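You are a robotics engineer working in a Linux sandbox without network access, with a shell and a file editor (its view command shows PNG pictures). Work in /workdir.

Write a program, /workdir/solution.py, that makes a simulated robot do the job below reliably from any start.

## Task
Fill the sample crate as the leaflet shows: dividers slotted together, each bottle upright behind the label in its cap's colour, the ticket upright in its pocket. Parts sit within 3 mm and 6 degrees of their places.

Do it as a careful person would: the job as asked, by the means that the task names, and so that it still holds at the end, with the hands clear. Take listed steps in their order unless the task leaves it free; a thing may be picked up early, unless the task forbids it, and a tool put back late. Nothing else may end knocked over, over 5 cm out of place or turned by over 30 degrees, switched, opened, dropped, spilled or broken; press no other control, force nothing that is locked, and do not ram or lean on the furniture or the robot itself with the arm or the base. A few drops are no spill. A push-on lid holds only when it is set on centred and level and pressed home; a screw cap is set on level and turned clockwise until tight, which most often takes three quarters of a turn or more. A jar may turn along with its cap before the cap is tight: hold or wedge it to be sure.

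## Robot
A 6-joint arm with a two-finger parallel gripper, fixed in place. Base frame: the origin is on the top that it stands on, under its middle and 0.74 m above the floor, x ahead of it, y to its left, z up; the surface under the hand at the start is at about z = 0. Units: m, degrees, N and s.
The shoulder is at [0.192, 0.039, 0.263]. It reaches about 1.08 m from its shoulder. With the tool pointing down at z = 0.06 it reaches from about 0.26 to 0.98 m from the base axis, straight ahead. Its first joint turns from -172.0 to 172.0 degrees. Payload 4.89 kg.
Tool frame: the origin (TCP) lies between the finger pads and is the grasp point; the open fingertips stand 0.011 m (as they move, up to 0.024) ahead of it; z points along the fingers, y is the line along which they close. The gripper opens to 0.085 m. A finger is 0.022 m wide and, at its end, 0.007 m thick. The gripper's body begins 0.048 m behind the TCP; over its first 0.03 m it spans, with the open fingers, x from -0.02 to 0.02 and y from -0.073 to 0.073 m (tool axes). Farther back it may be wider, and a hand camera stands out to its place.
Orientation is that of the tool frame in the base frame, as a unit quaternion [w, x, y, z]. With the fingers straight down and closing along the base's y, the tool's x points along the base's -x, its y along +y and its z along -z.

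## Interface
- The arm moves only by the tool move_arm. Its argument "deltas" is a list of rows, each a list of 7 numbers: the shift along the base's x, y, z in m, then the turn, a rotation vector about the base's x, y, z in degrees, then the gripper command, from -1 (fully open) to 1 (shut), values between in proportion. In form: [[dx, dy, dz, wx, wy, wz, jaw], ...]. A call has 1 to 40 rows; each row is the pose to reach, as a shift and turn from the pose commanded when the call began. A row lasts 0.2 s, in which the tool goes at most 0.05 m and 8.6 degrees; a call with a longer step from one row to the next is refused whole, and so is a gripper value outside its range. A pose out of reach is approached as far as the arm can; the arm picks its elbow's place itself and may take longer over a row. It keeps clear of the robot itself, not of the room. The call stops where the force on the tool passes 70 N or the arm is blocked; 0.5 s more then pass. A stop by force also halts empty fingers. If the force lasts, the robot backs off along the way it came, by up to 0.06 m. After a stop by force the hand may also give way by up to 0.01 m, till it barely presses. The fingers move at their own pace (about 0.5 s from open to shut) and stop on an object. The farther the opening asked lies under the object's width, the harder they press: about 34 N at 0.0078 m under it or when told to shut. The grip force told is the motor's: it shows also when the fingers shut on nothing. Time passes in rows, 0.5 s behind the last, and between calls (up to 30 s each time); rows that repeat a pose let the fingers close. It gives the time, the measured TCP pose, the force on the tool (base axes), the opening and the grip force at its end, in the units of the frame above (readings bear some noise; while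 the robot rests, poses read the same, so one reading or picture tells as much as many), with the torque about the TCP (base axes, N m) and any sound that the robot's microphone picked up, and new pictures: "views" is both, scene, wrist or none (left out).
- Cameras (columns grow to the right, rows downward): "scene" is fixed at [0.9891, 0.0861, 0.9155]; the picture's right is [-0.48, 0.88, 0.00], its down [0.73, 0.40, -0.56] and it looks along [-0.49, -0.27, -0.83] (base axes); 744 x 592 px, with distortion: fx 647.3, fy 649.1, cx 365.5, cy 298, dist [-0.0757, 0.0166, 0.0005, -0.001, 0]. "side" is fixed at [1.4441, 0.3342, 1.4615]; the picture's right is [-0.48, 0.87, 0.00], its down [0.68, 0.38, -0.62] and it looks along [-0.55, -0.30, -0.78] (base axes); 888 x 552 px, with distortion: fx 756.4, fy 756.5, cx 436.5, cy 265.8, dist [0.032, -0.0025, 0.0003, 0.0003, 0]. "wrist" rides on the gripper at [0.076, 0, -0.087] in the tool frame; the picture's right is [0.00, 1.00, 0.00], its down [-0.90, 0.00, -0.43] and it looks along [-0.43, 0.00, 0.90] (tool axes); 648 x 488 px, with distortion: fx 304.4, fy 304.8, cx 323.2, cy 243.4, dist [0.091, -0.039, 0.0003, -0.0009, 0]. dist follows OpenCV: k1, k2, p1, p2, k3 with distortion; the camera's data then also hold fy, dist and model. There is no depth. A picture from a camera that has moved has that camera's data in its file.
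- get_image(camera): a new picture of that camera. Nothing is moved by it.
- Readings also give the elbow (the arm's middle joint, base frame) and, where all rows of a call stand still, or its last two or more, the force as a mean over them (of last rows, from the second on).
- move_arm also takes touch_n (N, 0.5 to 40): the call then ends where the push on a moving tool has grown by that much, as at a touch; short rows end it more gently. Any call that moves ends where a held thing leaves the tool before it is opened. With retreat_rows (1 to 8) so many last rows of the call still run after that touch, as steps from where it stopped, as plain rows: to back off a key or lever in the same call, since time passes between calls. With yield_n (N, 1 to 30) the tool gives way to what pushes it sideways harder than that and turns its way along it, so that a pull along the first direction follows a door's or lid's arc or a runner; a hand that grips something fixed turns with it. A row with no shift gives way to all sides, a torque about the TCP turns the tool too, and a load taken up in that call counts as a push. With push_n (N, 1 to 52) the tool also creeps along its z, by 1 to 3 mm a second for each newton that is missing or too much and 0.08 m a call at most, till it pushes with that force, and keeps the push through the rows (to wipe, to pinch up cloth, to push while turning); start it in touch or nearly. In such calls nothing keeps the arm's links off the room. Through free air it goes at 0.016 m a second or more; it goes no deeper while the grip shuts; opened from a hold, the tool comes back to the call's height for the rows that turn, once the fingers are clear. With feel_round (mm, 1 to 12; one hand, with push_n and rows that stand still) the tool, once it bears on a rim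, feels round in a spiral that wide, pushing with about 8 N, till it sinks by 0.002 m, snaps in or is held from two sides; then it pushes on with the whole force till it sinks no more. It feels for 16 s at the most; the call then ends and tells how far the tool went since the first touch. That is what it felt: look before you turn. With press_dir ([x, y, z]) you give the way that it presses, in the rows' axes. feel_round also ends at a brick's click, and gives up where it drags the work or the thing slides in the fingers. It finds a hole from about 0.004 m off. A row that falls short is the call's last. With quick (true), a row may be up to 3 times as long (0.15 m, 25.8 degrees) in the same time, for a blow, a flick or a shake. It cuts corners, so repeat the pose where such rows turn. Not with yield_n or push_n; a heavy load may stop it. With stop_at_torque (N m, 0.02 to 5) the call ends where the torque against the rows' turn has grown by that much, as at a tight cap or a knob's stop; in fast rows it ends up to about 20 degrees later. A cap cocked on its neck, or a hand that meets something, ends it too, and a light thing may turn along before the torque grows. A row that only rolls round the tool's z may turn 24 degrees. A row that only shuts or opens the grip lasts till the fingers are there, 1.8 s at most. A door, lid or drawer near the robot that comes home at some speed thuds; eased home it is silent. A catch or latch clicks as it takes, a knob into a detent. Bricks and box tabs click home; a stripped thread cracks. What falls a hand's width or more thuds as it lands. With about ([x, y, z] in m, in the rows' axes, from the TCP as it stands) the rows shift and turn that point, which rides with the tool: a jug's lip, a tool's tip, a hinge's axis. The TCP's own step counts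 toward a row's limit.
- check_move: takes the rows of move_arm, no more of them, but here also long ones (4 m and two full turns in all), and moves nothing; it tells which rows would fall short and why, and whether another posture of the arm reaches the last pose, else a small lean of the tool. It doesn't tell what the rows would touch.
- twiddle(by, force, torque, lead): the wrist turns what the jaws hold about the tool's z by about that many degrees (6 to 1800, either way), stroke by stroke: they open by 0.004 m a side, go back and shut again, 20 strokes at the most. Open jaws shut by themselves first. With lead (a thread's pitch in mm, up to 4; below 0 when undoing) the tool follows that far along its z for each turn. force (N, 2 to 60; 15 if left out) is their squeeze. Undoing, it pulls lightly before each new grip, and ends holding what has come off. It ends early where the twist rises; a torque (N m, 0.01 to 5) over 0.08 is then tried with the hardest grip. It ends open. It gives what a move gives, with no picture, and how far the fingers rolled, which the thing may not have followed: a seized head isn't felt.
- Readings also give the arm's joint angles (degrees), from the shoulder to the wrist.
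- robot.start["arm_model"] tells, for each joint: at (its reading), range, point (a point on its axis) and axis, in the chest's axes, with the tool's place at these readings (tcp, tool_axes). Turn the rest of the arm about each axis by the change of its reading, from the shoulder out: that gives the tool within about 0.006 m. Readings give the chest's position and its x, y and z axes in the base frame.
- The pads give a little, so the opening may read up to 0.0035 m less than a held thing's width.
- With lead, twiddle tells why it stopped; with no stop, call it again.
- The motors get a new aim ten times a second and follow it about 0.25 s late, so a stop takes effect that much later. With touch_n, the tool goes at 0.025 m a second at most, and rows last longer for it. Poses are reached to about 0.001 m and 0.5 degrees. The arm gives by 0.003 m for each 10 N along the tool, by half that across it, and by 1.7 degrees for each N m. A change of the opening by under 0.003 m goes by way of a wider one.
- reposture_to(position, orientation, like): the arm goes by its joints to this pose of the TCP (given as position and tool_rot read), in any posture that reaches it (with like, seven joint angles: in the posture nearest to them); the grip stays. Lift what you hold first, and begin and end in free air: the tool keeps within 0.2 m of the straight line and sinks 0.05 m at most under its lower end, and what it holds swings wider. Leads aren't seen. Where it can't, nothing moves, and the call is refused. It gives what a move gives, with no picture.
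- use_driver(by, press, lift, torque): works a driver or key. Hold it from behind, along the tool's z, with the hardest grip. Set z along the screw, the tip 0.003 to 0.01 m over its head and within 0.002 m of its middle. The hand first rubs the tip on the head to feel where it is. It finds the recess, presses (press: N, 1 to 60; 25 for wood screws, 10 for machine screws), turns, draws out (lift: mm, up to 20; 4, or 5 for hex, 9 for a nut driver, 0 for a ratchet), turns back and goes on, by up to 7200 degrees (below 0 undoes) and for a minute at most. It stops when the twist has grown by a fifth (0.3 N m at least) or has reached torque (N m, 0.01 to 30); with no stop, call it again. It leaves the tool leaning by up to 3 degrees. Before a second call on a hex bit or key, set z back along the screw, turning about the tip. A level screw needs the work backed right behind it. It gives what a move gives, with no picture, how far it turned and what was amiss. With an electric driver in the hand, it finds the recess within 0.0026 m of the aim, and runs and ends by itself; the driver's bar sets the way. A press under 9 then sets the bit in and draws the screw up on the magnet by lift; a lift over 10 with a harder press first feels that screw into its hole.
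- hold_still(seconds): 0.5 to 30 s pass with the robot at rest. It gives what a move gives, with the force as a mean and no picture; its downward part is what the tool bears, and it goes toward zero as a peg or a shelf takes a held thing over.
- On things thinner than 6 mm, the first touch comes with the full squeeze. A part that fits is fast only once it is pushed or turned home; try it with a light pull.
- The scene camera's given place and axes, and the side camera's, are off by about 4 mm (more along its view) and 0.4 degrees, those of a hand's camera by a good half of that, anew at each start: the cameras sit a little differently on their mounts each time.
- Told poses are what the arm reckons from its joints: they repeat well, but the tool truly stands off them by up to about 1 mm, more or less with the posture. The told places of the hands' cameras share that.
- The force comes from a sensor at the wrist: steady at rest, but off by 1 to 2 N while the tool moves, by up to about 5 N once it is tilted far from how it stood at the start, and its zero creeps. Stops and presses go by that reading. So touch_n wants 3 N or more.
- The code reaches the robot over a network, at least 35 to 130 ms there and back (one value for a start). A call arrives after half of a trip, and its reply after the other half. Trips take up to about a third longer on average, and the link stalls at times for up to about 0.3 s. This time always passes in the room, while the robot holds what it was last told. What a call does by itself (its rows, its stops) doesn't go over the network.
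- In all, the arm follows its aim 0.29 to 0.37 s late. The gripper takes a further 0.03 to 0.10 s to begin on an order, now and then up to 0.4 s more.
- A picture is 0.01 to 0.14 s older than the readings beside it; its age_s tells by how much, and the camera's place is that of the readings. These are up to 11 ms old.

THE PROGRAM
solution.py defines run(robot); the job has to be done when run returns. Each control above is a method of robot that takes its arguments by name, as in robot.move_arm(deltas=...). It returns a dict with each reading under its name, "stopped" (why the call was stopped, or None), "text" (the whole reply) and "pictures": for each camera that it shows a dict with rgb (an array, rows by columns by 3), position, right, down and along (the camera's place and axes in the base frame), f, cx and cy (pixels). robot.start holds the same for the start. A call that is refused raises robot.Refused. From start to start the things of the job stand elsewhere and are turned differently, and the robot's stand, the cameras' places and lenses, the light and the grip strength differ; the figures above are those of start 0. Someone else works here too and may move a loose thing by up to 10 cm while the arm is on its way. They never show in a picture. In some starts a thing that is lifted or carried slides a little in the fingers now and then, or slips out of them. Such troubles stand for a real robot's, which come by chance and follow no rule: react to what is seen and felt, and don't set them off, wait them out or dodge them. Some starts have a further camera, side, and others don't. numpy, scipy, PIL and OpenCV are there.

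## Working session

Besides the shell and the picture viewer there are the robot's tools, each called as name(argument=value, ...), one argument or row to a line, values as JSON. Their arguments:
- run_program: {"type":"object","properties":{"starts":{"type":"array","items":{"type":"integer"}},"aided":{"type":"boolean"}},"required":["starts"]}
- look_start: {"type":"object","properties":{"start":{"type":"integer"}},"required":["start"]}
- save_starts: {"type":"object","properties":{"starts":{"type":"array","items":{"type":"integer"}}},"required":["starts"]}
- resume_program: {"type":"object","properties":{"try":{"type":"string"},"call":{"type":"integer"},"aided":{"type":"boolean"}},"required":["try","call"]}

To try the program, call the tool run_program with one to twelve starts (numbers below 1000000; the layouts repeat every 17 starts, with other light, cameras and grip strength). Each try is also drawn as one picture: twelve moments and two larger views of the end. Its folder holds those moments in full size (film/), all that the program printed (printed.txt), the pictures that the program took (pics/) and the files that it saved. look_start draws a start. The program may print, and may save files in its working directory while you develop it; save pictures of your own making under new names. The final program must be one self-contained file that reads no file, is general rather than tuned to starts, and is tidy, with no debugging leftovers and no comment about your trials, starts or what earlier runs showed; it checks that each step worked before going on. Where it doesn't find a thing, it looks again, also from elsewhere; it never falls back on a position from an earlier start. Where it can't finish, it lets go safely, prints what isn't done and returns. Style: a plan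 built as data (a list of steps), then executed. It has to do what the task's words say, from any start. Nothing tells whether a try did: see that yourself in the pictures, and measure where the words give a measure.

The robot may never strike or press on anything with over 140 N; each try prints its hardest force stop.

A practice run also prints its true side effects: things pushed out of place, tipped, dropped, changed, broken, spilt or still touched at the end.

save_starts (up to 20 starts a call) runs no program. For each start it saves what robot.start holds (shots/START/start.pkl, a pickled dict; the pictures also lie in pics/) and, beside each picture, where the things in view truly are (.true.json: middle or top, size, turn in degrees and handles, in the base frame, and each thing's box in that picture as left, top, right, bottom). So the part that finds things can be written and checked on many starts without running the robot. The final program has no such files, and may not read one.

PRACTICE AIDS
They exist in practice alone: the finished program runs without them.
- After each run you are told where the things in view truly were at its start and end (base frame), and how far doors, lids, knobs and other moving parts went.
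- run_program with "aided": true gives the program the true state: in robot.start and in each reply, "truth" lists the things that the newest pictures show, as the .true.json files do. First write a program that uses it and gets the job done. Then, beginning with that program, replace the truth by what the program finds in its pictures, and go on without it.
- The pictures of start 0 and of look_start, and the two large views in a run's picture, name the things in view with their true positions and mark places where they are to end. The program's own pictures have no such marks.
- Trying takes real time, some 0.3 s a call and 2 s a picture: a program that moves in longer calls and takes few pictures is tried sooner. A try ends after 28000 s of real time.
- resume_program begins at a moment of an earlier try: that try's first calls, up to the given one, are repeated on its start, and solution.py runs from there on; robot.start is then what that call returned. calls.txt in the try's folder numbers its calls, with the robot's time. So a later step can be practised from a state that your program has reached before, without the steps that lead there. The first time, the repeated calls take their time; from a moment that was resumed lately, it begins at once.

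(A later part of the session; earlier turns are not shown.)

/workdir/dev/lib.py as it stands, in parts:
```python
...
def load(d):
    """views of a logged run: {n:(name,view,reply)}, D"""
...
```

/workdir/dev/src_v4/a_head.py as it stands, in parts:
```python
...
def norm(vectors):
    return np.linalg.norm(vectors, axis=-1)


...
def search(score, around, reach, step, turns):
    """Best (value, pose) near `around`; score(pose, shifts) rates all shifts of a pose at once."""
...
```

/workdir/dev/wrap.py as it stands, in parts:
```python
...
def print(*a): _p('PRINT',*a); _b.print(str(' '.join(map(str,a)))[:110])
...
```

run_program(
  starts=[200,201,202,203,204,205,206,207,208,209,210,211],
  aided=true,
)

```text
start 200: the program ran to its end; ended at 478 s after 290 calls; force stops 0; side effects: none; picture: runs/031_start200/film.png
truly, at the start (base frame, m): long divider middle [0.325, -0.29, 0.036], turned -90.0 degrees; short divider middle [0.245, -0.29, 0.036], turned -90.0 degrees; long divider middle [0.365, -0.29, 0.036], turned -90.0 degrees; short divider middle [0.285, -0.29, 0.037], turned -90.0 degrees; lot ticket middle [0.206, -0.29, 0.04], turned -90.0 degrees; white-capped bottle middle [0.277, -0.826, 0.044], turned 69.0 degrees; white-capped bottle middle [0.148, -0.727, 0.044], turned 27.0 degrees; white-capped bottle middle [0.393, -0.94, 0.044], turned -149.0 degrees; blue-capped bottle middle [0.113, -0.838, 0.044], turned 24.0 degrees; blue-capped bottle middle [0.362, -0.745, 0.044], turned 153.0 degrees; blue-capped bottle middle [0.058, -0.721, 0.044], turned -80.0 degrees; red-capped bottle middle [0.282, -0.715, 0.044], turned 8.0 degrees; red-capped bottle middle [0.354, -0.837, 0.044], turned -162.0 degrees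; red-capped bottle middle [0.216, -0.949, 0.044], turned 81.0 degrees; leaflet middle [0.521, -0.596, 0.133], turned -93.0 degrees; sample crate middle [0.275, -0.553, 0.028], turned -90.0 degrees
truly, at the end (base frame, m): long divider middle [0.301, -0.55, 0.036], turned -90.0 degrees; short divider middle [0.274, -0.579, 0.036], turned 0.0 degrees; long divider middle [0.248, -0.55, 0.036], turned -90.0 degrees; short divider middle [0.275, -0.522, 0.036], turned 0.0 degrees; lot ticket middle [0.274, -0.639, 0.053], turned 0.0 degrees; white-capped bottle middle [0.275, -0.494, 0.049], turned 23.0 degrees; white-capped bottle middle [0.327, -0.494, 0.049], turned -5.0 degrees; white-capped bottle middle [0.221, -0.494, 0.049], turned -136.0 degrees; blue-capped bottle middle [0.222, -0.551, 0.049], turned -8.0 degrees; blue-capped bottle middle [0.328, -0.551, 0.049], turned 106.0 degrees; blue-capped bottle middle [0.274, -0.551, 0.049], turned -112.0 degrees; red-capped bottle middle [0.328, -0.609, 0.049], turned -38.0 degrees; red-capped bottle middle [0.274, -0.605, 0.049], turned -164.0 degrees; red-capped bottle middle [0.22, -0.608, 0.049], turned 109.0 degrees; sample crate middle [0.274, -0.553, 0.028], turned -90.0 degrees; leaflet middle [0.521, -0.596, 0.133], turned -93.0 degrees

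start 201: the program ran to its end; ended at 454 s after 275 calls; force stops 0; side effects: none; picture: runs/031_start201/film.png
truly, at the start (base frame, m): long divider middle [0.86, -0.325, 0.036], turned -180.0 degrees; short divider middle [0.86, -0.245, 0.036], turned -180.0 degrees; long divider middle [0.86, -0.365, 0.036], turned -180.0 degrees; short divider middle [0.86, -0.285, 0.037], turned 180.0 degrees; lot ticket middle [0.86, -0.206, 0.04], turned -180.0 degrees; white-capped bottle middle [0.325, -0.274, 0.044], turned -20.0 degrees; white-capped bottle middle [0.445, -0.093, 0.044], turned 180.0 degrees; white-capped bottle middle [0.243, -0.408, 0.044], turned 166.0 degrees; blue-capped bottle middle [0.239, -0.185, 0.044], turned -135.0 degrees; blue-capped bottle middle [0.423, -0.39, 0.044], turned 46.0 degrees; blue-capped bottle middle [0.379, -0.193, 0.044], turned -123.0 degrees; red-capped bottle middle [0.417, -0.29, 0.044], turned -64.0 degrees; red-capped bottle middle [0.339, -0.395, 0.044], turned 94.0 degrees; red-capped bottle middle [0.214, -0.295, 0.044], turned -5.0 degrees
truly, at the end (base frame, m): long divider middle [0.599, -0.301, 0.036], turned -180.0 degrees; short divider middle [0.57, -0.275, 0.036], turned 90.0 degrees; long divider middle [0.599, -0.248, 0.036], turned -180.0 degrees; short divider middle [0.628, -0.275, 0.036], turned 90.0 degrees; lot ticket middle [0.509, -0.276, 0.053], turned 90.0 degrees; white-capped bottle middle [0.655, -0.276, 0.049], turned 57.0 degrees; white-capped bottle middle [0.656, -0.329, 0.049], turned -133.0 degrees; white-capped bottle middle [0.656, -0.223, 0.049], turned -103.0 degrees; blue-capped bottle middle [0.6, -0.223, 0.049], turned -106.0 degrees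; blue-capped bottle middle [0.599, -0.328, 0.049], turned 108.0 degrees; blue-capped bottle middle [0.6, -0.275, 0.049], turned -61.0 degrees; red-capped bottle middle [0.542, -0.327, 0.049], turned -3.0 degrees; red-capped bottle middle [0.542, -0.275, 0.049], turned 171.0 degrees; red-capped bottle middle [0.542, -0.222, 0.049], turned 87.0 degrees; sample crate middle [0.596, -0.275, 0.028], turned -180.0 degrees; leaflet middle [0.678, -0.553, 0.133], turned 178.0 degrees

start 202: the program ran to its end; ended at 427 s after 261 calls; force stops 0; side effects: none; picture: runs/031_start202/film.png
truly, at the start (base frame, m): long divider middle [0.86, -0.275, 0.036], turned -180.0 degrees; short divider middle [0.86, -0.195, 0.036], turned -180.0 degrees; long divider middle [0.86, -0.315, 0.036], turned -180.0 degrees; short divider middle [0.86, -0.235, 0.037], turned 180.0 degrees; lot ticket middle [0.86, -0.156, 0.04], turned -180.0 degrees; white-capped bottle middle [0.325, -0.224, 0.044], turned -20.0 degrees; white-capped bottle middle [0.48, -0.044, 0.044], turned -150.0 degrees; white-capped bottle middle [0.225, -0.388, 0.044], turned 120.0 degrees; blue-capped bottle middle [0.341, -0.053, 0.044], turned -94.0 degrees; blue-capped bottle middle [0.449, -0.317, 0.044], turned 63.0 degrees; blue-capped bottle middle [0.305, -0.141, 0.044], turned -157.0 degrees; red-capped bottle middle [0.392, -0.133, 0.044], turned -24.0 degrees; red-capped bottle middle [0.339, -0.329, 0.044], turned 88.0 degrees; red-capped bottle middle [0.201, -0.288, 0.044], turned 60.0 degrees; sample crate middle [0.597, -0.225, 0.028], turned -180.0 degrees; leaflet middle [0.492, -0.492, 0.133], turned -176.0 degrees
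truly, at the end (base frame, m): long divider middle [0.6, -0.251, 0.036], turned -180.0 degrees; short divider middle [0.571, -0.225, 0.036], turned 90.0 degrees; long divider middle [0.6, -0.198, 0.036], turned -180.0 degrees; short divider middle [0.629, -0.225, 0.036], turned 90.0 degrees; lot ticket middle [0.509, -0.224, 0.053], turned 90.0 degrees; white-capped bottle middle [0.658, -0.225, 0.049], turned 57.0 degrees; white-capped bottle middle [0.657, -0.278, 0.049], turned -117.0 degrees; white-capped bottle middle [0.657, -0.172, 0.049], turned -148.0 degrees; blue-capped bottle middle [0.6, -0.172, 0.049], turned -47.0 degrees; blue-capped bottle middle [0.6, -0.278, 0.049], turned 125.0 degrees; blue-capped bottle middle [0.6, -0.224, 0.049], turned -95.0 degrees; red-capped bottle middle [0.542, -0.278, 0.049], turned 22.0 degrees; red-capped bottle middle [0.545, -0.225, 0.049], turned 165.0 degrees; red-capped bottle middle [0.543, -0.172, 0.049], turned 152.0 degrees; sample crate middle [0.596, -0.224, 0.028], turned -180.0 degrees; leaflet middle [0.492, -0.492, 0.133], turned -176.0 degrees

start 203: the program ran to its end; ended at 492 s after 295 calls; force stops 0; side effects: none; picture: runs/031_start203/film.png
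truly, at the start (base frame, m): long divider middle [0.435, 0.025, 0.036], turned -45.0 degrees; short divider middle [0.378, -0.032, 0.036], turned -45.0 degrees; long divider middle [0.463, 0.053, 0.036], turned -45.0 degrees; short divider middle [0.406, -0.004, 0.037], turned -45.0 degrees; lot ticket middle [0.351, -0.059, 0.04], turned -45.0 degrees; white-capped bottle middle [0.777, -0.39, 0.044], turned 115.0 degrees; white-capped bottle middle [0.556, -0.421, 0.044], turned -53.0 degrees; white-capped bottle middle [0.952, -0.325, 0.044], turned -96.0 degrees; blue-capped bottle middle [0.716, -0.572, 0.044], turned 28.0 degrees; blue-capped bottle middle [0.773, -0.265, 0.044], turned -145.0 degrees; blue-capped bottle middle [0.683, -0.462, 0.044], turned 1.0 degrees; red-capped bottle middle [0.697, -0.327, 0.044], turned 53.0 degrees; red-capped bottle middle [0.823, -0.331, 0.044], turned -142.0 degrees; red-capped bottle middle [0.886, -0.389, 0.044], turned 151.0 degrees; leaflet middle [0.725, 0.034, 0.133], turned -41.0 degrees
truly, at the end (base frame, m): long divider middle [0.601, -0.176, 0.036], turned -45.0 degrees; short divider middle [0.603, -0.215, 0.036], turned 45.0 degrees; long divider middle [0.563, -0.213, 0.036], turned -45.0 degrees; short divider middle [0.563, -0.174, 0.036], turned 45.0 degrees; lot ticket middle [0.645, -0.259, 0.053], turned 45.0 degrees; white-capped bottle middle [0.544, -0.154, 0.049], turned 68.0 degrees; white-capped bottle middle [0.58, -0.116, 0.049], turned -85.0 degrees; white-capped bottle middle [0.505, -0.191, 0.049], turned -133.0 degrees; blue-capped bottle middle [0.545, -0.232, 0.049], turned -4.0 degrees; blue-capped bottle middle [0.621, -0.157, 0.049], turned 168.0 degrees; blue-capped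 bottle middle [0.584, -0.194, 0.049], turned -31.0 degrees; red-capped bottle middle [0.661, -0.198, 0.049], turned 5.0 degrees; red-capped bottle middle [0.622, -0.234, 0.049], turned 169.0 degrees; red-capped bottle middle [0.585, -0.272, 0.049], turned 148.0 degrees; sample crate middle [0.585, -0.197, 0.028], turned -45.0 degrees; leaflet middle [0.725, 0.034, 0.133], turned -41.0 degrees
white-capped bottle: stopped in row 3: the held thing left the tool; the commanded pose is now the measured on

start 204: the program ran to its end; ended at 454 s after 278 calls; force stops 0; side effects: none; picture: runs/031_start204/film.png
truly, at the start (base frame, m): long divider middle [0.81, -0.325, 0.036], turned -180.0 degrees; short divider middle [0.81, -0.245, 0.036], turned -180.0 degrees; long divider middle [0.81, -0.365, 0.036], turned -180.0 degrees; short divider middle [0.81, -0.285, 0.037], turned 180.0 degrees; lot ticket middle [0.81, -0.206, 0.04], turned -180.0 degrees; white-capped bottle middle [0.275, -0.274, 0.044], turned -20.0 degrees; white-capped bottle middle [0.473, -0.077, 0.044], turned 149.0 degrees; white-capped bottle middle [0.224, -0.451, 0.044], turned 104.0 degrees; blue-capped bottle middle [0.335, -0.107, 0.044], turned -100.0 degrees; blue-capped bottle middle [0.392, -0.364, 0.044], turned 64.0 degrees; blue-capped bottle middle [0.26, -0.186, 0.044], turned -129.0 degrees; red-capped bottle middle [0.374, -0.243, 0.044], turned -88.0 degrees; red-capped bottle middle [0.317, -0.403, 0.044], turned 88.0 degrees; red-capped bottle middle [0.175, -0.255, 0.044], turned -7.0 degrees
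truly, at the end (base frame, m): long divider middle [0.55, -0.302, 0.036], turned 180.0 degrees; short divider middle [0.521, -0.275, 0.036], turned 90.0 degrees; long divider middle [0.55, -0.249, 0.036], turned 180.0 degrees; short divider middle [0.578, -0.275, 0.036], turned 90.0 degrees; lot ticket middle [0.459, -0.275, 0.053], turned 90.0 degrees; white-capped bottle middle [0.607, -0.276, 0.049], turned 57.0 degrees; white-capped bottle middle [0.607, -0.33, 0.049], turned -179.0 degrees; white-capped bottle middle [0.608, -0.224, 0.049], turned -164.0 degrees; blue-capped bottle middle [0.55, -0.276, 0.049], turned -54.0 degrees; blue-capped bottle middle [0.55, -0.328, 0.049], turned 127.0 degrees; blue-capped bottle middle [0.551, -0.222, 0.049], turned -68.0 degrees; red-capped bottle middle [0.492, -0.329, 0.049], turned -27.0 degrees; red-capped bottle middle [0.494, -0.276, 0.049], turned 164.0 degrees; red-capped bottle middle [0.493, -0.222, 0.049], turned 70.0 degrees; sample crate middle [0.546, -0.275, 0.028], turned 180.0 degrees; leaflet middle [0.615, -0.546, 0.133], turned -178.0 degrees

start 205: the program ran to its end; ended at 467 s after 292 calls; force stops 0; side effects: none; picture: runs/031_start205/film.png
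truly, at the start (base frame, m): long divider middle [0.325, -0.29, 0.036], turned -90.0 degrees; short divider middle [0.245, -0.29, 0.036], turned -90.0 degrees; long divider middle [0.365, -0.29, 0.036], turned -90.0 degrees; short divider middle [0.285, -0.29, 0.037], turned -90.0 degrees; lot ticket middle [0.206, -0.29, 0.04], turned -90.0 degrees; white-capped bottle middle [0.274, -0.825, 0.044], turned 70.0 degrees; white-capped bottle middle [0.167, -0.739, 0.044], turned -73.0 degrees; white-capped bottle middle [0.406, -0.924, 0.044], turned -142.0 degrees; blue-capped bottle middle [0.076, -0.797, 0.044], turned -6.0 degrees; blue-capped bottle middle [0.353, -0.726, 0.044], turned 148.0 degrees; blue-capped bottle middle [0.154, -0.845, 0.044], turned -57.0 degrees; red-capped bottle middle [0.25, -0.721, 0.044], turned 43.0 degrees; red-capped bottle middle [0.351, -0.815, 0.044], turned -167.0 degrees; red-capped bottle middle [0.26, -0.915, 0.044], turned 125.0 degrees
truly, at the end (base frame, m): long divider middle [0.301, -0.549, 0.036], turned -90.0 degrees; short divider middle [0.274, -0.578, 0.036], turned 0.0 degrees; long divider middle [0.248, -0.549, 0.036], turned -90.0 degrees; short divider middle [0.275, -0.521, 0.036], turned 0.0 degrees; lot ticket middle [0.274, -0.638, 0.053], turned 0.0 degrees; white-capped bottle middle [0.274, -0.492, 0.049], turned 22.0 degrees; white-capped bottle middle [0.328, -0.493, 0.049], turned -106.0 degrees; white-capped bottle middle [0.222, -0.493, 0.049], turned -144.0 degrees; blue-capped bottle middle [0.274, -0.551, 0.049], turned -39.0 degrees; blue-capped bottle middle [0.328, -0.55, 0.049], turned 101.0 degrees; blue-capped bottle middle [0.222, -0.55, 0.049], turned -89.0 degrees; red-capped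 bottle middle [0.327, -0.608, 0.049], turned -4.0 degrees; red-capped bottle middle [0.275, -0.606, 0.049], turned 145.0 degrees; red-capped bottle middle [0.221, -0.606, 0.049], turned 122.0 degrees; sample crate middle [0.274, -0.553, 0.028], turned -90.0 degrees; leaflet middle [0.505, -0.64, 0.133], turned -88.0 degrees

start 206: the program ran to its end; ended at 445 s after 275 calls; force stops 0; side effects: none; picture: runs/031_start206/film.png
truly, at the start (base frame, m): long divider middle [0.86, -0.275, 0.036], turned -180.0 degrees; short divider middle [0.86, -0.195, 0.036], turned -180.0 degrees; long divider middle [0.86, -0.315, 0.036], turned -180.0 degrees; short divider middle [0.86, -0.235, 0.037], turned 180.0 degrees; lot ticket middle [0.86, -0.156, 0.04], turned -180.0 degrees; white-capped bottle middle [0.326, -0.222, 0.044], turned -18.0 degrees; white-capped bottle middle [0.493, -0.039, 0.044], turned -176.0 degrees; white-capped bottle middle [0.33, -0.434, 0.044], turned 134.0 degrees; blue-capped bottle middle [0.238, -0.154, 0.044], turned -92.0 degrees; blue-capped bottle middle [0.41, -0.3, 0.044], turned 67.0 degrees; blue-capped bottle middle [0.419, -0.111, 0.044], turned -174.0 degrees; red-capped bottle middle [0.419, -0.22, 0.044], turned -49.0 degrees; red-capped bottle middle [0.284, -0.317, 0.044], turned 108.0 degrees; red-capped bottle middle [0.243, -0.226, 0.044], turned 18.0 degrees; leaflet middle [0.615, -0.473, 0.133], turned -176.0 degrees; sample crate middle [0.597, -0.225, 0.028], turned -180.0 degrees
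truly, at the end (base frame, m): long divider middle [0.599, -0.251, 0.036], turned -180.0 degrees; short divider middle [0.571, -0.224, 0.036], turned 90.0 degrees; long divider middle [0.599, -0.197, 0.036], turned 180.0 degrees; short divider middle [0.628, -0.224, 0.036], turned 90.0 degrees; lot ticket middle [0.51, -0.224, 0.053], turned 90.0 degrees; white-capped bottle middle [0.656, -0.224, 0.049], turned 58.0 degrees; white-capped bottle middle [0.656, -0.279, 0.049], turned -144.0 degrees; white-capped bottle middle [0.656, -0.172, 0.049], turned -105.0 degrees; blue-capped bottle middle [0.6, -0.171, 0.049], turned -45.0 degrees; blue-capped bottle middle [0.599, -0.277, 0.049], turned 128.0 degrees; blue-capped bottle middle [0.599, -0.224, 0.049], turned -127.0 degrees; red-capped bottle middle [0.542, -0.277, 0.049], turned 13.0 degrees; red-capped bottle middle [0.543, -0.224, 0.049], turned -160.0 degrees; red-capped bottle middle [0.543, -0.171, 0.049], turned 109.0 degrees; sample crate middle [0.596, -0.224, 0.028], turned 180.0 degrees; leaflet middle [0.615, -0.473, 0.133], turned -176.0 degrees

start 207: the program ran to its end; ended at 489 s after 321 calls; force stops 0; side effects: none; picture: runs/031_start207/film.png
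truly, at the start (base frame, m): long divider middle [0.802, 0.414, 0.036], turned -135.0 degrees; short divider middle [0.746, 0.47, 0.036], turned -135.0 degrees; long divider middle [0.831, 0.386, 0.036], turned -135.0 degrees; short divider middle [0.774, 0.442, 0.037], turned -135.0 degrees; lot ticket middle [0.719, 0.498, 0.04], turned -135.0 degrees; white-capped bottle middle [0.388, 0.071, 0.044], turned 25.0 degrees; white-capped bottle middle [0.352, 0.314, 0.044], turned -145.0 degrees; white-capped bottle middle [0.421, -0.086, 0.044], turned -38.0 degrees; blue-capped bottle middle [0.261, 0.161, 0.044], turned -49.0 degrees; blue-capped bottle middle [0.502, 0.062, 0.044], turned 79.0 degrees; blue-capped bottle middle [0.4, 0.21, 0.044], turned -57.0 degrees; red-capped bottle middle [0.463, 0.168, 0.044], turned -17.0 degrees; red-capped bottle middle [0.528, -0.035, 0.044], turned 177.0 degrees; red-capped bottle middle [0.326, 0.006, 0.044], turned 48.0 degrees; sample crate middle [0.581, 0.263, 0.028], turned -135.0 degrees
truly, at the end (base frame, m): long divider middle [0.601, 0.247, 0.036], turned -135.0 degrees; short divider middle [0.562, 0.245, 0.036], turned 135.0 degrees; long divider middle [0.564, 0.284, 0.036], turned -135.0 degrees; short divider middle [0.603, 0.285, 0.036], turned 135.0 degrees; lot ticket middle [0.519, 0.2, 0.053], turned 135.0 degrees; white-capped bottle middle [0.623, 0.306, 0.049], turned 101.0 degrees; white-capped bottle middle [0.66, 0.268, 0.049], turned -113.0 degrees; white-capped bottle middle [0.584, 0.342, 0.049], turned 141.0 degrees; blue-capped bottle middle [0.545, 0.302, 0.049], turned -46.0 degrees; blue-capped bottle middle [0.582, 0.264, 0.049], turned 141.0 degrees; blue-capped bottle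 middle [0.62, 0.227, 0.049], turned -7.0 degrees; red-capped bottle middle [0.579, 0.187, 0.049], turned 45.0 degrees; red-capped bottle middle [0.542, 0.225, 0.049], turned -106.0 degrees; red-capped bottle middle [0.504, 0.262, 0.049], turned 96.0 degrees; sample crate middle [0.58, 0.263, 0.028], turned -135.0 degrees; leaflet middle [0.833, 0.161, 0.133], turned -136.0 degrees

start 208: the program ran to its end; ended at 466 s after 278 calls; force stops 0; side effects: none; picture: runs/031_start208/film.png
truly, at the start (base frame, m): long divider middle [0.86, -0.275, 0.036], turned -180.0 degrees; short divider middle [0.86, -0.195, 0.036], turned -180.0 degrees; long divider middle [0.86, -0.315, 0.036], turned -180.0 degrees; short divider middle [0.86, -0.235, 0.037], turned 180.0 degrees; lot ticket middle [0.86, -0.156, 0.04], turned -180.0 degrees; white-capped bottle middle [0.325, -0.232, 0.044], turned -9.0 degrees; white-capped bottle middle [0.457, -0.109, 0.044], turned -47.0 degrees; white-capped bottle middle [0.307, -0.408, 0.044], turned 113.0 degrees; blue-capped bottle middle [0.368, -0.029, 0.044], turned -113.0 degrees; blue-capped bottle middle [0.403, -0.311, 0.044], turned -28.0 degrees; blue-capped bottle middle [0.324, -0.124, 0.044], turned -120.0 degrees; red-capped bottle middle [0.415, -0.224, 0.044], turned -66.0 degrees; red-capped bottle middle [0.294, -0.315, 0.044], turned 81.0 degrees; red-capped bottle middle [0.201, -0.169, 0.044], turned -2.0 degrees
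truly, at the end (base frame, m): long divider middle [0.599, -0.252, 0.036], turned 180.0 degrees; short divider middle [0.571, -0.225, 0.036], turned 90.0 degrees; long divider middle [0.599, -0.199, 0.036], turned 180.0 degrees; short divider middle [0.627, -0.225, 0.036], turned 90.0 degrees; lot ticket middle [0.509, -0.226, 0.053], turned 90.0 degrees; white-capped bottle middle [0.656, -0.226, 0.049], turned 68.0 degrees; white-capped bottle middle [0.656, -0.279, 0.049], turned 0.0 degrees; white-capped bottle middle [0.657, -0.173, 0.049], turned -155.0 degrees; blue-capped bottle middle [0.599, -0.173, 0.049], turned -67.0 degrees; blue-capped bottle middle [0.599, -0.28, 0.049], turned 37.0 degrees; blue-capped bottle middle [0.599, -0.225, 0.049], turned -58.0 degrees; red-capped bottle middle [0.542, -0.278, 0.049], turned -2.0 degrees; red-capped bottle middle [0.545, -0.225, 0.049], turned 161.0 degrees; red-capped bottle middle [0.542, -0.173, 0.049], turned 18.0 degrees; sample crate middle [0.596, -0.225, 0.028], turned 180.0 degrees; leaflet middle [0.602, -0.487, 0.133], turned 177.0 degrees

start 209: the program ran to its end; ended at 470 s after 292 calls; force stops 0; side effects: none; picture: runs/031_start209/film.png
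truly, at the start (base frame, m): long divider middle [0.86, -0.275, 0.036], turned -180.0 degrees; short divider middle [0.86, -0.195, 0.036], turned -180.0 degrees; long divider middle [0.86, -0.315, 0.036], turned -180.0 degrees; short divider middle [0.86, -0.235, 0.037], turned 180.0 degrees; lot ticket middle [0.86, -0.156, 0.04], turned -180.0 degrees; white-capped bottle middle [0.325, -0.224, 0.044], turned -20.0 degrees; white-capped bottle middle [0.51, -0.013, 0.044], turned 145.0 degrees; white-capped bottle middle [0.225, -0.389, 0.044], turned 120.0 degrees; blue-capped bottle middle [0.322, -0.034, 0.044], turned -81.0 degrees; blue-capped bottle middle [0.434, -0.301, 0.044], turned 62.0 degrees; blue-capped bottle middle [0.411, -0.096, 0.044], turned -129.0 degrees; red-capped bottle middle [0.412, -0.181, 0.044], turned -67.0 degrees; red-capped bottle middle [0.271, -0.311, 0.044], turned 80.0 degrees; red-capped bottle middle [0.308, -0.118, 0.044], turned 34.0 degrees; leaflet middle [0.516, -0.48, 0.133], turned 174.0 degrees; sample crate middle [0.597, -0.225, 0.028], turned -180.0 degrees
truly, at the end (base frame, m): long divider middle [0.599, -0.252, 0.036], turned -180.0 degrees; short divider middle [0.57, -0.225, 0.036], turned 90.0 degrees; long divider middle [0.599, -0.199, 0.036], turned -180.0 degrees; short divider middle [0.628, -0.226, 0.036], turned 90.0 degrees; lot ticket middle [0.509, -0.226, 0.053], turned 90.0 degrees; white-capped bottle middle [0.657, -0.226, 0.049], turned 57.0 degrees; white-capped bottle middle [0.657, -0.279, 0.049], turned 177.0 degrees; white-capped bottle middle [0.656, -0.173, 0.049], turned -132.0 degrees; blue-capped bottle middle [0.6, -0.174, 0.049], turned -64.0 degrees; blue-capped bottle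 middle [0.6, -0.279, 0.049], turned 125.0 degrees; blue-capped bottle middle [0.599, -0.226, 0.049], turned -81.0 degrees; red-capped bottle middle [0.542, -0.279, 0.049], turned -4.0 degrees; red-capped bottle middle [0.542, -0.173, 0.049], turned 171.0 degrees; red-capped bottle middle [0.543, -0.227, 0.049], turned 82.0 degrees; sample crate middle [0.596, -0.225, 0.028], turned -180.0 degrees; leaflet middle [0.516, -0.48, 0.133], turned 174.0 degrees

start 210: the program ran to its end; ended at 492 s after 302 calls; force stops 0; side effects: none; picture: runs/031_start210/film.png
truly, at the start (base frame, m): long divider middle [0.81, -0.325, 0.036], turned -180.0 degrees; short divider middle [0.81, -0.245, 0.036], turned -180.0 degrees; long divider middle [0.81, -0.365, 0.036], turned -180.0 degrees; short divider middle [0.81, -0.285, 0.037], turned 180.0 degrees; lot ticket middle [0.81, -0.206, 0.04], turned -180.0 degrees; white-capped bottle middle [0.275, -0.274, 0.044], turned -20.0 degrees; white-capped bottle middle [0.376, -0.198, 0.044], turned 177.0 degrees; white-capped bottle middle [0.158, -0.422, 0.044], turned -94.0 degrees; blue-capped bottle middle [0.196, -0.17, 0.044], turned -106.0 degrees; blue-capped bottle middle [0.404, -0.348, 0.044], turned 86.0 degrees; blue-capped bottle middle [0.288, -0.145, 0.044], turned -131.0 degrees; red-capped bottle middle [0.37, -0.274, 0.044], turned -43.0 degrees; red-capped bottle middle [0.289, -0.356, 0.044], turned 76.0 degrees; red-capped bottle middle [0.189, -0.331, 0.044], turned -178.0 degrees; sample crate middle [0.547, -0.275, 0.028], turned -180.0 degrees; leaflet middle [0.549, -0.528, 0.133], turned 174.0 degrees
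truly, at the end (base frame, m): long divider middle [0.55, -0.302, 0.036], turned -180.0 degrees; short divider middle [0.521, -0.276, 0.036], turned 90.0 degrees; long divider middle [0.55, -0.249, 0.036], turned -180.0 degrees; short divider middle [0.578, -0.275, 0.036], turned 90.0 degrees; lot ticket middle [0.461, -0.276, 0.053], turned 90.0 degrees; white-capped bottle middle [0.607, -0.276, 0.049], turned 57.0 degrees; white-capped bottle middle [0.607, -0.329, 0.049], turned -124.0 degrees; white-capped bottle middle [0.608, -0.223, 0.049], turned 74.0 degrees; blue-capped bottle middle [0.551, -0.222, 0.049], turned -105.0 degrees; blue-capped bottle middle [0.55, -0.329, 0.049], turned 178.0 degrees; blue-capped bottle middle [0.55, -0.276, 0.049], turned -84.0 degrees; red-capped bottle middle [0.493, -0.328, 0.049], turned 19.0 degrees; red-capped bottle middle [0.495, -0.276, 0.049], turned 152.0 degrees; red-capped bottle middle [0.494, -0.222, 0.049], turned -86.0 degrees; sample crate middle [0.546, -0.275, 0.028], turned -180.0 degrees; leaflet middle [0.549, -0.528, 0.133], turned 174.0 degrees

start 211: the program ran to its end; ended at 470 s after 289 calls; force stops 0; side effects: none; picture: runs/031_start211/film.png
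truly, at the start (base frame, m): long divider middle [0.81, -0.325, 0.036], turned -180.0 degrees; short divider middle [0.81, -0.245, 0.036], turned -180.0 degrees; long divider middle [0.81, -0.365, 0.036], turned -180.0 degrees; short divider middle [0.81, -0.285, 0.037], turned 180.0 degrees; lot ticket middle [0.81, -0.206, 0.04], turned -180.0 degrees; white-capped bottle middle [0.275, -0.274, 0.044], turned -20.0 degrees; white-capped bottle middle [0.48, -0.084, 0.044], turned 178.0 degrees; white-capped bottle middle [0.268, -0.447, 0.044], turned 152.0 degrees; blue-capped bottle middle [0.269, -0.106, 0.044], turned -120.0 degrees; blue-capped bottle middle [0.349, -0.355, 0.044], turned -87.0 degrees; blue-capped bottle middle [0.385, -0.178, 0.044], turned -102.0 degrees; red-capped bottle middle [0.358, -0.253, 0.044], turned -68.0 degrees; red-capped bottle middle [0.251, -0.368, 0.044], turned 95.0 degrees; red-capped bottle middle [0.208, -0.194, 0.044], turned 13.0 degrees; sample crate middle [0.547, -0.275, 0.028], turned -180.0 degrees; leaflet middle [0.582, -0.523, 0.133], turned 172.0 degrees
truly, at the end (base frame, m): long divider middle [0.549, -0.301, 0.036], turned 180.0 degrees; short divider middle [0.52, -0.274, 0.036], turned 90.0 degrees; long divider middle [0.549, -0.248, 0.036], turned 180.0 degrees; short divider middle [0.578, -0.275, 0.036], turned 90.0 degrees; lot ticket middle [0.46, -0.275, 0.053], turned 90.0 degrees; white-capped bottle middle [0.606, -0.275, 0.049], turned 57.0 degrees; white-capped bottle middle [0.607, -0.327, 0.049], turned -150.0 degrees; white-capped bottle middle [0.606, -0.222, 0.049], turned -131.0 degrees; blue-capped bottle middle [0.549, -0.222, 0.049], turned -88.0 degrees; blue-capped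 bottle middle [0.549, -0.274, 0.049], turned -10.0 degrees; blue-capped bottle middle [0.549, -0.328, 0.049], turned -55.0 degrees; red-capped bottle middle [0.492, -0.328, 0.049], turned -6.0 degrees; red-capped bottle middle [0.493, -0.275, 0.049], turned 172.0 degrees; red-capped bottle middle [0.492, -0.221, 0.049], turned 30.0 degrees; sample crate middle [0.546, -0.274, 0.028], turned -180.0 degrees; leaflet middle [0.582, -0.523, 0.133], turned 172.0 degrees
```

```bash
cd /workdir && ls runs | tail -13 && python -W ignore dev/ev.py 031
```

```text
030_start70419
031_start200
031_start201
031_start202
031_start203
031_start204
031_start205
031_start206
031_start207
031_start208
031_start209
031_start210
031_start211
200 div 1.4/0 bot 2.7/0 tic 0.8/2 | seen 0.6 2.0 -0.9 | t 477.7 SET_D=2
201 div 1.0/0 bot 1.8/0 tic 1.0/0 | seen 0.8 1.3 -1.7 | t 453.9 SET_D=1
202 div 1.4/0 bot 2.7/0 tic 0.2/2 | seen 0.4 2.4 -1.1 | t 426.8
203 div 0.8/0 bot 1.8/0 tic 1.5/0 | seen 0.2 inf -0.7 | t 491.6 SET_D=1 LOOK_=1 slide#49 long divi [ 0. -1. -5.] tilt0 slide#241 red-cappe [-0.  0. -2.] tilt0 white-capped bottle: stopped in row 3: the held thing 
204 div 0.7/0 bot 2.5/0 tic 0.2/0 | seen 0.3 1.7 -1.8 | t 453.7 SET_D=1 slide#29 long divi [-0.  0. -6.] tilt0 slide#68 short div [ 0. -1. -5.] tilt0
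205 div 1.0/0 bot 1.5/0 tic 1.8/2 | seen 0.3 1.6 -1.1 | t 466.8 SET_D=2
206 div 0.7/0 bot 2.1/0 tic 0.8/2 | seen 0.4 1.4 -0.8 | t 444.6 SET_D=1 slide#56 long divi [-1. -0.  4.] tilt0 slide#70 short div [-0.  0. -3.] tilt4
207 div 0.7/1 bot 1.8/0 tic 1.7/0 | seen 0.4 3.7 -0.3 | t 488.9 SET_D=2 LOOK_=2 PUSH_=15 slide#68 short div [ 0.  1. -5.] tilt0
208 div 1.0/0 bot 2.5/0 tic 1.0/0 | seen 0.4 2.7 -1.1 | t 466.1 SET_D=1 slide#30 long divi [ 0.  0. -7.] tilt0
209 div 1.0/0 bot 2.1/0 tic 1.0/0 | seen 0.7 1.0 -1.1 | t 469.7 SET_D=2 PUSH_=15 False=1
210 div 1.0/0 bot 2.7/0 tic 2.1/2 | seen 0.4 2.7 -1.1 | t 491.8 SET_D=2 LOOK_=1
211 div 1.0/0 bot 1.1/0 tic 1.3/2 | seen 0.3 1.3 -0.9 | t 470.2 SET_D=2
```

```bash
cd /workdir && grep -n -B8 -A32 'left the tool' runs/031_start203/log.txt | cut -c1-170 | head -70; cat runs/031_start203/printed.txt | head
```

```text
156-  135 get_image wrist {'taken': ''}
157-  136 240.9 1  [ 0.9516 -0.3246  0.1217] J7 -29.2 0.0623 [-0.4, -0.3, 0.9]  
158-  137 242.9 1 6 [ 0.9513 -0.3246  0.0917] J7 -29.2 0.0623 [-0.3, -0.5, 0.9]  
159-  138 244.8 1  [ 0.9524 -0.3245  0.0922] J7 -29.2 0.0403 [-0.1, 0.0, 0.5]  
160-  139 246.2 3  [ 0.9516 -0.3247  0.1219] J7 -29.2 0.0403 [-0.1, -0.5, 0.3]  
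161-  140 get_image scene {'taken': ''}
162-  141 check_move  {'every row is in reach': ''}
163-  142 250.8 18  [ 0.4613 -0.3134  0.1419] J7 -8.7 0.0397 [-1.1, 0.4, 0.8]  
164:  143 252.0 18 5 [ 0.4616 -0.3136  0.1375] J7 -8.7 0.0 [-0.9, 0.2, 0.5] stopped in row 3: the held thing left the tool; the commande 
165:PRINT white-capped bottle: stopped in row 3: the held thing left the tool; the commanded pose is now the measured one
166-  144 253.4 3  [ 0.4613 -0.3134  0.2099] J7 -8.7 0.0 [-0.2, 0.8, 0.2]  
167-  145 get_image scene {'taken': ''}
168-  146 get_image side {'taken': ''}
169-  147 get_image wrist {'taken': ''}
170-LOOK_AROUND None
171-  148 258.6 15  [ 0.5893 -0.1872  0.1703] J7 -77.7 0.0853 [0.8, -0.1, -0.3]  
172-  149 get_image wrist {'taken': ''}
173-PLACEMENT ('white-capped bottle', inf, 'true', '[ 1.1 53.8  0. ] yaw -66.6 tilt 0')
174-  150 261.3 9  [ 0.5349 -0.1922  0.1607] J7 -34.9 0.0853 [0.3, 0.0, -0.2]  
175-  151 get_image wrist {'taken': ''}
176-PLACEMENT ('white-capped bottle', inf, 'true', '[ 1.6 54.5  0. ] yaw -66.6 tilt 0')
177-  152 check_move  {'every row is in reach': ''}
178-  153 264.1 8  [ 0.4805 -0.3339  0.1526] J7 -37.7 0.0621 [0.4, -0.3, -0.2]  
179-  154 get_image wrist {'taken': ''}
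180-  155 265.5 2  [ 0.4806 -0.3335  0.1218] J7 -37.7 0.0621 [0.6, 0.2, -0.2]  
181-  156 get_image wrist {'taken': ''}
182-  157 266.7 1  [ 0.4806 -0.3336  0.1218] J7 -37.7 0.0621 [0.5, -0.1, -0.1]  
183-  158 268.7 1 6 [ 0.4799 -0.3332  0.092 ] J7 -37.8 0.0621 [0.4, -0.1, 0.3]  
184-  159 270.1 1  [ 0.4799 -0.3332  0.0924] J7 -37.8 0.0409 [0.3, 0.3, 1.8]  
185-  160 271.3 2  [ 0.4795 -0.3331  0.1214] J7 -37.8 0.0409 [0.4, -0.2, -0.7]  
186-  161 273.6 8  [ 0.504  -0.1908  0.2058] J7 -37.1 0.0409 [0.4, -0.1, -0.5]  
187-  162 275.0 3  [ 0.5038 -0.191   0.1752] J7 -37.1 0.0409 [0.2, 0.3, 0.0]  
188-  163 280.1 21 8 [ 0.5042 -0.1911  0.0976] J7 -37.1 0.0409 [0.8, -0.3, 1.0] stopped in row 21: the force on the tool changed by as much  
189-PUSH_HOME ('white-capped bottle', True, 0.2)
190-  164 281.2 1  [ 0.5042 -0.191   0.0975] J7 -37.1 0.0525 [0.3, -0.3, 0.1]  
191-  165 282.8 4  [ 0.5031 -0.1908  0.1474] J7 -37.1 0.0525 [0.6, -0.3, -0.4]  
192-  166 285.6 10  [ 0.5891 -0.1876  0.1694] J7 -78.2 0.0853 [0.0, 0.2, -0.2]  
193-  167 get_image wrist {'taken': ''}
194-PLACEMENT ('white-capped bottle', 0.3, 'true', '[0.1 0.3 0. ] yaw -87.6 tilt 0')
195-  168 check_move  {'every row is in reach': ''}
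196-  169 288.8 10  [ 0.7742 -0.2662  0.1521] J7 -75.4 0.0623 [0.3, 0.0, 0.2]  
197-  170 get_image wrist {'taken': ''}
white-capped bottle: stopped in row 3: the held thing left the tool; the commanded pose is now the measured on
```

```bash
cd /workdir && for d in runs/031_*; do python - $d <<'E'
import sys,re
d=sys.argv[1]
L=open(d+'/log.txt').read().splitlines()
it=[i for i,l in enumerate(L) if l.startswith("PUSH_HOME ('ticket', True")][0]
before=[l for l in L[:it] if l.startswith("PLACEMENT ('red")]
after=[l for l in L[it:] if l.startswith("PLACEMENT ('red")]
f=lambda l: re.search(r"', ([0-9.inf]+), 'true', '(\[.*\])",l).group(1,2)
rel=L[it+1].split()
print(d[-3:], 'before',f(before[-2]),'after',[f(a) for a in after[1:3]], '|', L[it][10:], '|', ' '.join(L[it-1].split()[1:2]), ' '.join(rel[1:2]), ' '.join(rel[-4:]))
E
done
```

```text
200 before ('0.0', '[-0.3  0.3  0. ]') after [('1.7', '[-2.2  0.3  0. ]'), ('0.6', '[ 0.8 -0.7  0. ]')] | ('ticket', True, 20.0) | 467.6 469.1 0.0061 [-0.6, -0.2, -0.1]
201 before ('0.3', '[ 1.1 -0.4  0. ]') after [('0.0', '[ 0.3 -0.3  0. ]'), ('0.3', '[ 0.5 -0.3  0. ]')] | ('ticket', True, 20.4) | 443.9 445.4 0.0057 [0.1, 0.5, -0.2]
202 before ('1.3', '[-1.6  0.7  0. ]') after [('2.4', '[-2.5  0.6  0. ]'), ('2.0', '[-2.3  0.6  0. ]')] | ('ticket', True, 19.4) | 414.4 415.8 0.0067 [0.7, 0.4, 1.3]
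203 before ('0.2', '[0.6 0.1 0. ]') after [('1.2', '[-1.  -0.1  0. ]'), ('0.5', '[ 0.  -0.1  0. ]')] | ('ticket', True, 19.8) | 481.1 482.8 0.0064 [0.3, 0.3, -0.1]
204 before ('1.7', '[-1.3  0.8  0. ]') after [('1.7', '[-1.6  1.1  0. ]'), ('0.7', '[-0.2  0.1  0. ]')] | ('ticket', True, 19.5) | 443.5 445.0 0.0064 [-0.1, -0.7, 0.0]
205 before ('0.7', '[ 1.7 -0.2  0. ]') after [('0.6', '[0.  0.9 0. ]'), ('1.0', '[ 0.4 -0.1  0. ]')] | ('ticket', True, 19.8) | 456.9 458.4 0.0066 [0.1, -0.4, 2.3]
206 before ('0.3', '[1.1 0.5 0. ]') after [('1.4', '[-1.2  0.4  0. ]'), ('1.3', '[-0.8  0.4  0. ]')] | ('ticket', True, 20.0) | 435.0 436.4 0.0067 [-0.1, -0.1, 0.4]
207 before ('0.2', '[ 0.4 -0.1  0. ]') after [('3.7', '[-3.7  0.1  0. ]'), ('3.7', '[-3.3  0.5  0. ]')] | ('ticket', True, 19.6) | 455.0 456.4 0.0061 [0.4, 0.2, -0.3]
208 before ('0.0', '[ 0.4 -0.4  0. ]') after [('2.7', '[-2.7 -0.4  0. ]'), ('2.3', '[-2.3 -0.5  0. ]')] | ('ticket', True, 19.6) | 452.9 454.5 0.0064 [-0.5, 0.5, 4.1]
209 before ('0.3', '[-0.   0.4  0. ]') after [('1.0', '[-1.1  1.2  0. ]'), ('0.0', '[-0.3  0.2  0. ]')] | ('ticket', True, 19.7) | 460.1 461.6 0.0065 [-0.5, -0.4, 0.2]
210 before ('1.0', '[-0.1  0.6  0. ]') after [('2.7', '[-2.3  0.5  0. ]'), ('2.3', '[-2.2  0.4  0. ]')] | ('ticket', True, 19.9) | 478.9 480.4 0.0068 [-0.1, 0.3, 0.7]
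211 before ('0.7', '[-1.   0.3  0. ]') after [('1.3', '[-0.9  0.1  0. ]'), ('0.3', '[ 0.2 -0.9  0. ]')] | ('ticket', True, 19.7) | 460.1 461.6 0.0051 [-0.3, -0.7, 0.1]
```

```bash
cd /workdir && grep -n -B3 -A4 "PUSH_HOME ('ticket'" runs/031_start201/log.txt | cut -c1-130; grep -n "TICKET =" dev/src_v3/a_head.py; grep -n "Step(TICKET" dev/src_v3/e_job.py; python - <<'E'
import pickle
L=pickle.load(open('/workdir/runs/031_start201/log.pkl','rb'))
print(type(L), len(L))
x=L[-3] if isinstance(L,list) else None
print(str(x)[:900])
E
```

```text
301-  265 438.5 17  [ 0.5083 -0.2757  0.1682] J7 43.6 0.0017 [-0.2, -0.1, 0.0]  
302-  266 439.6 2  [ 0.509  -0.2755  0.1504] J7 43.6 0.0017 [0.2, 0.2, 0.6]  
303-  267 443.9 18 4 [ 0.5087 -0.2751  0.1166] J7 43.7 0.0017 [0.4, 0.3, -0.2]  
304:PUSH_HOME ('ticket', True, 20.4)
305-  268 445.4 1  [ 0.5087 -0.2752  0.1164] J7 43.7 0.0057 [0.1, 0.5, -0.2]  
306-  269 446.9 4  [ 0.5086 -0.275   0.1662] J7 43.7 0.0057 [0.1, 0.3, -0.3]  
307-  270 449.0 7  [ 0.5987 -0.2857  0.1696] J7 49.3 0.0853 [0.1, 0.0, 0.1]  
308-  271 get_image wrist {'taken': ''}
35:TICKET = Part("ticket", 0.060, 0.002, 0.070, 0.075, 0.002)
25:        Step(TICKET, seated(TICKET, POCKET_X, 0, 90, POCKET_FLOOR), either_way, 0.038, 0.008, glide=0.029),
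<class 'dict'> 6
None
```

```bash
cd /workdir && cat > solution.py <<'E'
import numpy as np
def run(robot):
    r=robot.start
    p0=np.array(r['position']); z=[p0[2]]
    def jaw(g): return float(np.clip(1-2*g/0.085,-1,1))
    def go(zz,g,n=None):
        d=zz-z[0]; n=n or 1+int(abs(d)/0.01)
        r=robot.move_arm(deltas=[[0,0,d*(i+1)/n,0,0,0,jaw(g)] for i in range(n)])
        z[0]=zz
        return r
    def rep(tag,r):
        t=robot.get_image(camera='wrist')['truth']
        b=[x for x in t if 'red' in str(x.get('name'))]
        key=[k for k in b[0] if k in('middle','position','top')][0]
        b=min(b,key=lambda x:np.linalg.norm(np.array(x[key][:2])-p0[:2]))
        print(tag,round(r['time'],1),r['position'][2],r['finger_gap'],r['contact_force'],b[key])
    rep('start',r)
    for zz in (0.120,0.118,0.116,0.114):
        go(0.13,0)
        r=go(zz,0,4); rep('down',r)
        r=go(zz,0.006); rep('open',r)
E
```

```text
(no output)
```

resume_program(
  try="031_start201",
  call=269,
  aided=true,
)

```text
start 201: the program crashed; ended at 447 s after 1 calls; force stops 0; side effects: none; picture: runs/032_start201/film.png
truly, at the start (base frame, m): long divider middle [0.86, -0.325, 0.036], turned -180.0 degrees; short divider middle [0.86, -0.245, 0.036], turned -180.0 degrees; long divider middle [0.86, -0.365, 0.036], turned -180.0 degrees; short divider middle [0.86, -0.285, 0.037], turned 180.0 degrees; lot ticket middle [0.86, -0.206, 0.04], turned -180.0 degrees; white-capped bottle middle [0.325, -0.274, 0.044], turned -20.0 degrees; white-capped bottle middle [0.445, -0.093, 0.044], turned 180.0 degrees; white-capped bottle middle [0.243, -0.408, 0.044], turned 166.0 degrees; blue-capped bottle middle [0.239, -0.185, 0.044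], turned -135.0 degrees; blue-capped bottle middle [0.423, -0.39, 0.044], turned 46.0 degrees; blue-capped bottle middle [0.379, -0.193, 0.044], turned -123.0 degrees; red-capped bottle middle [0.417, -0.29, 0.044], turned -64.0 degrees; red-capped bottle middle [0.339, -0.395, 0.044], turned 94.0 degrees; red-capped bottle middle [0.214, -0.295, 0.044], turned -5.0 degrees
truly, at the end (base frame, m): long divider middle [0.599, -0.301, 0.036], turned -180.0 degrees; short divider middle [0.57, -0.275, 0.036], turned 90.0 degrees; long divider middle [0.599, -0.248, 0.036], turned -180.0 degrees; short divider middle [0.628, -0.275, 0.036], turned 90.0 degrees; lot ticket middle [0.509, -0.276, 0.053], turned 90.0 degrees; white-capped bottle middle [0.655, -0.276, 0.049], turned 57.0 degrees; white-capped bottle middle [0.656, -0.329, 0.049], turned -133.0 degrees; white-capped bottle middle [0.656, -0.223, 0.049], turned -103.0 degrees; blue-capped bottle middle [0.6, -0.223, 0.049], turned -106.0 degrees; blue-capped bottle middle [0.599, -0.328, 0.049], turned 108.0 degrees; blue-capped bottle middle [0.6, -0.275, 0.049], turned -61.0 degrees; red-capped bottle middle [0.542, -0.327, 0.049], turned -3.0 degrees; red-capped bottle middle [0.542, -0.275, 0.049], turned 171.0 degrees; red-capped bottle middle [0.542, -0.222, 0.049], turned 87.0 degrees; sample crate middle [0.596, -0.275, 0.028], turned -180.0 degrees; leaflet middle [0.678, -0.553, 0.133], turned 178.0 degrees
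Traceback (most recent call last):
  File "solution.py", line 17, in run
    rep('start',r)
    ~~~^^^^^^^^^^^
  File "solution.py", line 14, in rep
    key=[k for k in b[0] if k in('middle','position','top')][0]
        ~~~~~~~~~~~~~~~~~~~~~~~~~~~~~~~~~~~~~~~~~~~~~~~~~~~~^^^
IndexError: list index out of range
```

```bash
cd /workdir && grep -n "truth" dev/wrap.py | head; f=$(ls shots/*/pics/*.true.json | head -1); head -c 600 $f
```

```text
5:_F=open('log.txt','w'); _LOG=[]; _S={'truth':[], 'n':0, 'all':{}}
9:_STD=('stopped','text','time','position','tool_rot','contact_force','mean force','torque','finger_gap','grasp_force','joint angles','elbow',"joints allow a turn about the tool's z of",'chest position','chest axes','truth','pictures')
15:            if r.get('truth'): _S['truth']=r['truth']
23:    T=[t for t in _S['truth'] if name in t['name']]
{"time_s": 0.0, "things": [{"name": "long divider", "centre": [0.81, -0.325, 0.036], "size": [0.167, 0.003, 0.062], "yaw": -180.0, "tilt": 0, "foot_top_z": [0.005, 0.067], "box": [133, 377, 215, 488]}, {"name": "short divider", "centre": [0.81, -0.245, 0.036], "size": [0.155, 0.003, 0.062], "yaw": -180.0, "tilt": 0, "foot_top_z": [0.005, 0.067], "box": [182, 404, 255, 512]}, {"name": "long divider", "centre": [0.81, -0.365, 0.036], "size": [0.167, 0.003, 0.062], "yaw": -180.0, "tilt": 0, "foot_top_z": [0.005, 0.067], "box": [110, 365, 195, 474]}, {"name": "short divider", "centre": [0.81, -0.2
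```

```bash
cd /workdir && sed -i "s/key=\[k for k in b\[0\].*/key='centre'/" solution.py && grep -n key= solution.py
```

```text
14:        key='centre'
15:        b=min(b,key=lambda x:np.linalg.norm(np.array(x[key][:2])-p0[:2]))
```

resume_program(
  try="031_start201",
  call=269,
  aided=true,
)

```text
start 201: the program ran to its end; ended at 463 s after 21 calls; force stops 0; side effects: none; picture: runs/033_start201/film.png
truly, at the start (base frame, m): long divider middle [0.86, -0.325, 0.036], turned -180.0 degrees; short divider middle [0.86, -0.245, 0.036], turned -180.0 degrees; long divider middle [0.86, -0.365, 0.036], turned -180.0 degrees; short divider middle [0.86, -0.285, 0.037], turned 180.0 degrees; lot ticket middle [0.86, -0.206, 0.04], turned -180.0 degrees; white-capped bottle middle [0.325, -0.274, 0.044], turned -20.0 degrees; white-capped bottle middle [0.445, -0.093, 0.044], turned 180.0 degrees; white-capped bottle middle [0.243, -0.408, 0.044], turned 166.0 degrees; blue-capped bottle middle [0.239, -0.185, 0.044], turned -135.0 degrees; blue-capped bottle middle [0.423, -0.39, 0.044], turned 46.0 degrees; blue-capped bottle middle [0.379, -0.193, 0.044], turned -123.0 degrees; red-capped bottle middle [0.417, -0.29, 0.044], turned -64.0 degrees; red-capped bottle middle [0.339, -0.395, 0.044], turned 94.0 degrees; red-capped bottle middle [0.214, -0.295, 0.044], turned -5.0 degrees
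truly, at the end (base frame, m): long divider middle [0.599, -0.301, 0.036], turned -180.0 degrees; short divider middle [0.57, -0.275, 0.036], turned 90.0 degrees; long divider middle [0.599, -0.248, 0.036], turned -180.0 degrees; short divider middle [0.628, -0.275, 0.036], turned 90.0 degrees; lot ticket middle [0.509, -0.276, 0.053], turned 90.0 degrees; white-capped bottle middle [0.655, -0.276, 0.049], turned 57.0 degrees; white-capped bottle middle [0.656, -0.329, 0.049], turned -133.0 degrees; white-capped bottle middle [0.656, -0.223, 0.049], turned -103.0 degrees; blue-capped bottle middle [0.6, -0.223, 0.049], turned -106.0 degrees; blue-capped bottle middle [0.599, -0.328, 0.049], turned 108.0 degrees; blue-capped bottle middle [0.6, -0.275, 0.049], turned -61.0 degrees; red-capped bottle middle [0.542, -0.327, 0.049], turned -3.0 degrees; red-capped bottle middle [0.542, -0.275, 0.049], turned 171.0 degrees; red-capped bottle middle [0.542, -0.222, 0.049], turned 87.0 degrees; sample crate middle [0.596, -0.275, 0.028], turned -180.0 degrees; leaflet middle [0.678, -0.553, 0.133], turned 178.0 degrees
start 446.9 0.166 0.0057 [0.1, 0.3, -0.3] [0.542, -0.275, 0.049]
down 450.0 0.12 0.0 [-0.1, 0.5, 0.3] [0.542, -0.275, 0.049]
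open 451.3 0.12 0.0061 [-0.3, 0.2, 0.3] [0.542, -0.275, 0.049]
down 454.0 0.1178 0.0 [0.2, -0.2, -0.2] [0.542, -0.275, 0.049]
open 455.2 0.1185 0.0061 [0.1, 0.5, 0.0] [0.542, -0.275, 0.049]
down 457.9 0.1162 0.0 [0.0, 0.7, -0.1] [0.542, -0.275, 0.049]
open 459.4 0.1163 0.0061 [-0.2, 0.6, 0.0] [0.541, -0.275, 0.049]
down 462.1 0.114 0.0 [-0.2, 0.5, -0.2] [0.541, -0.275, 0.049]
open 463.3 0.1139 0.0061 [-0.4, 0.6, 0.0] [0.542, -0.275, 0.049]
```

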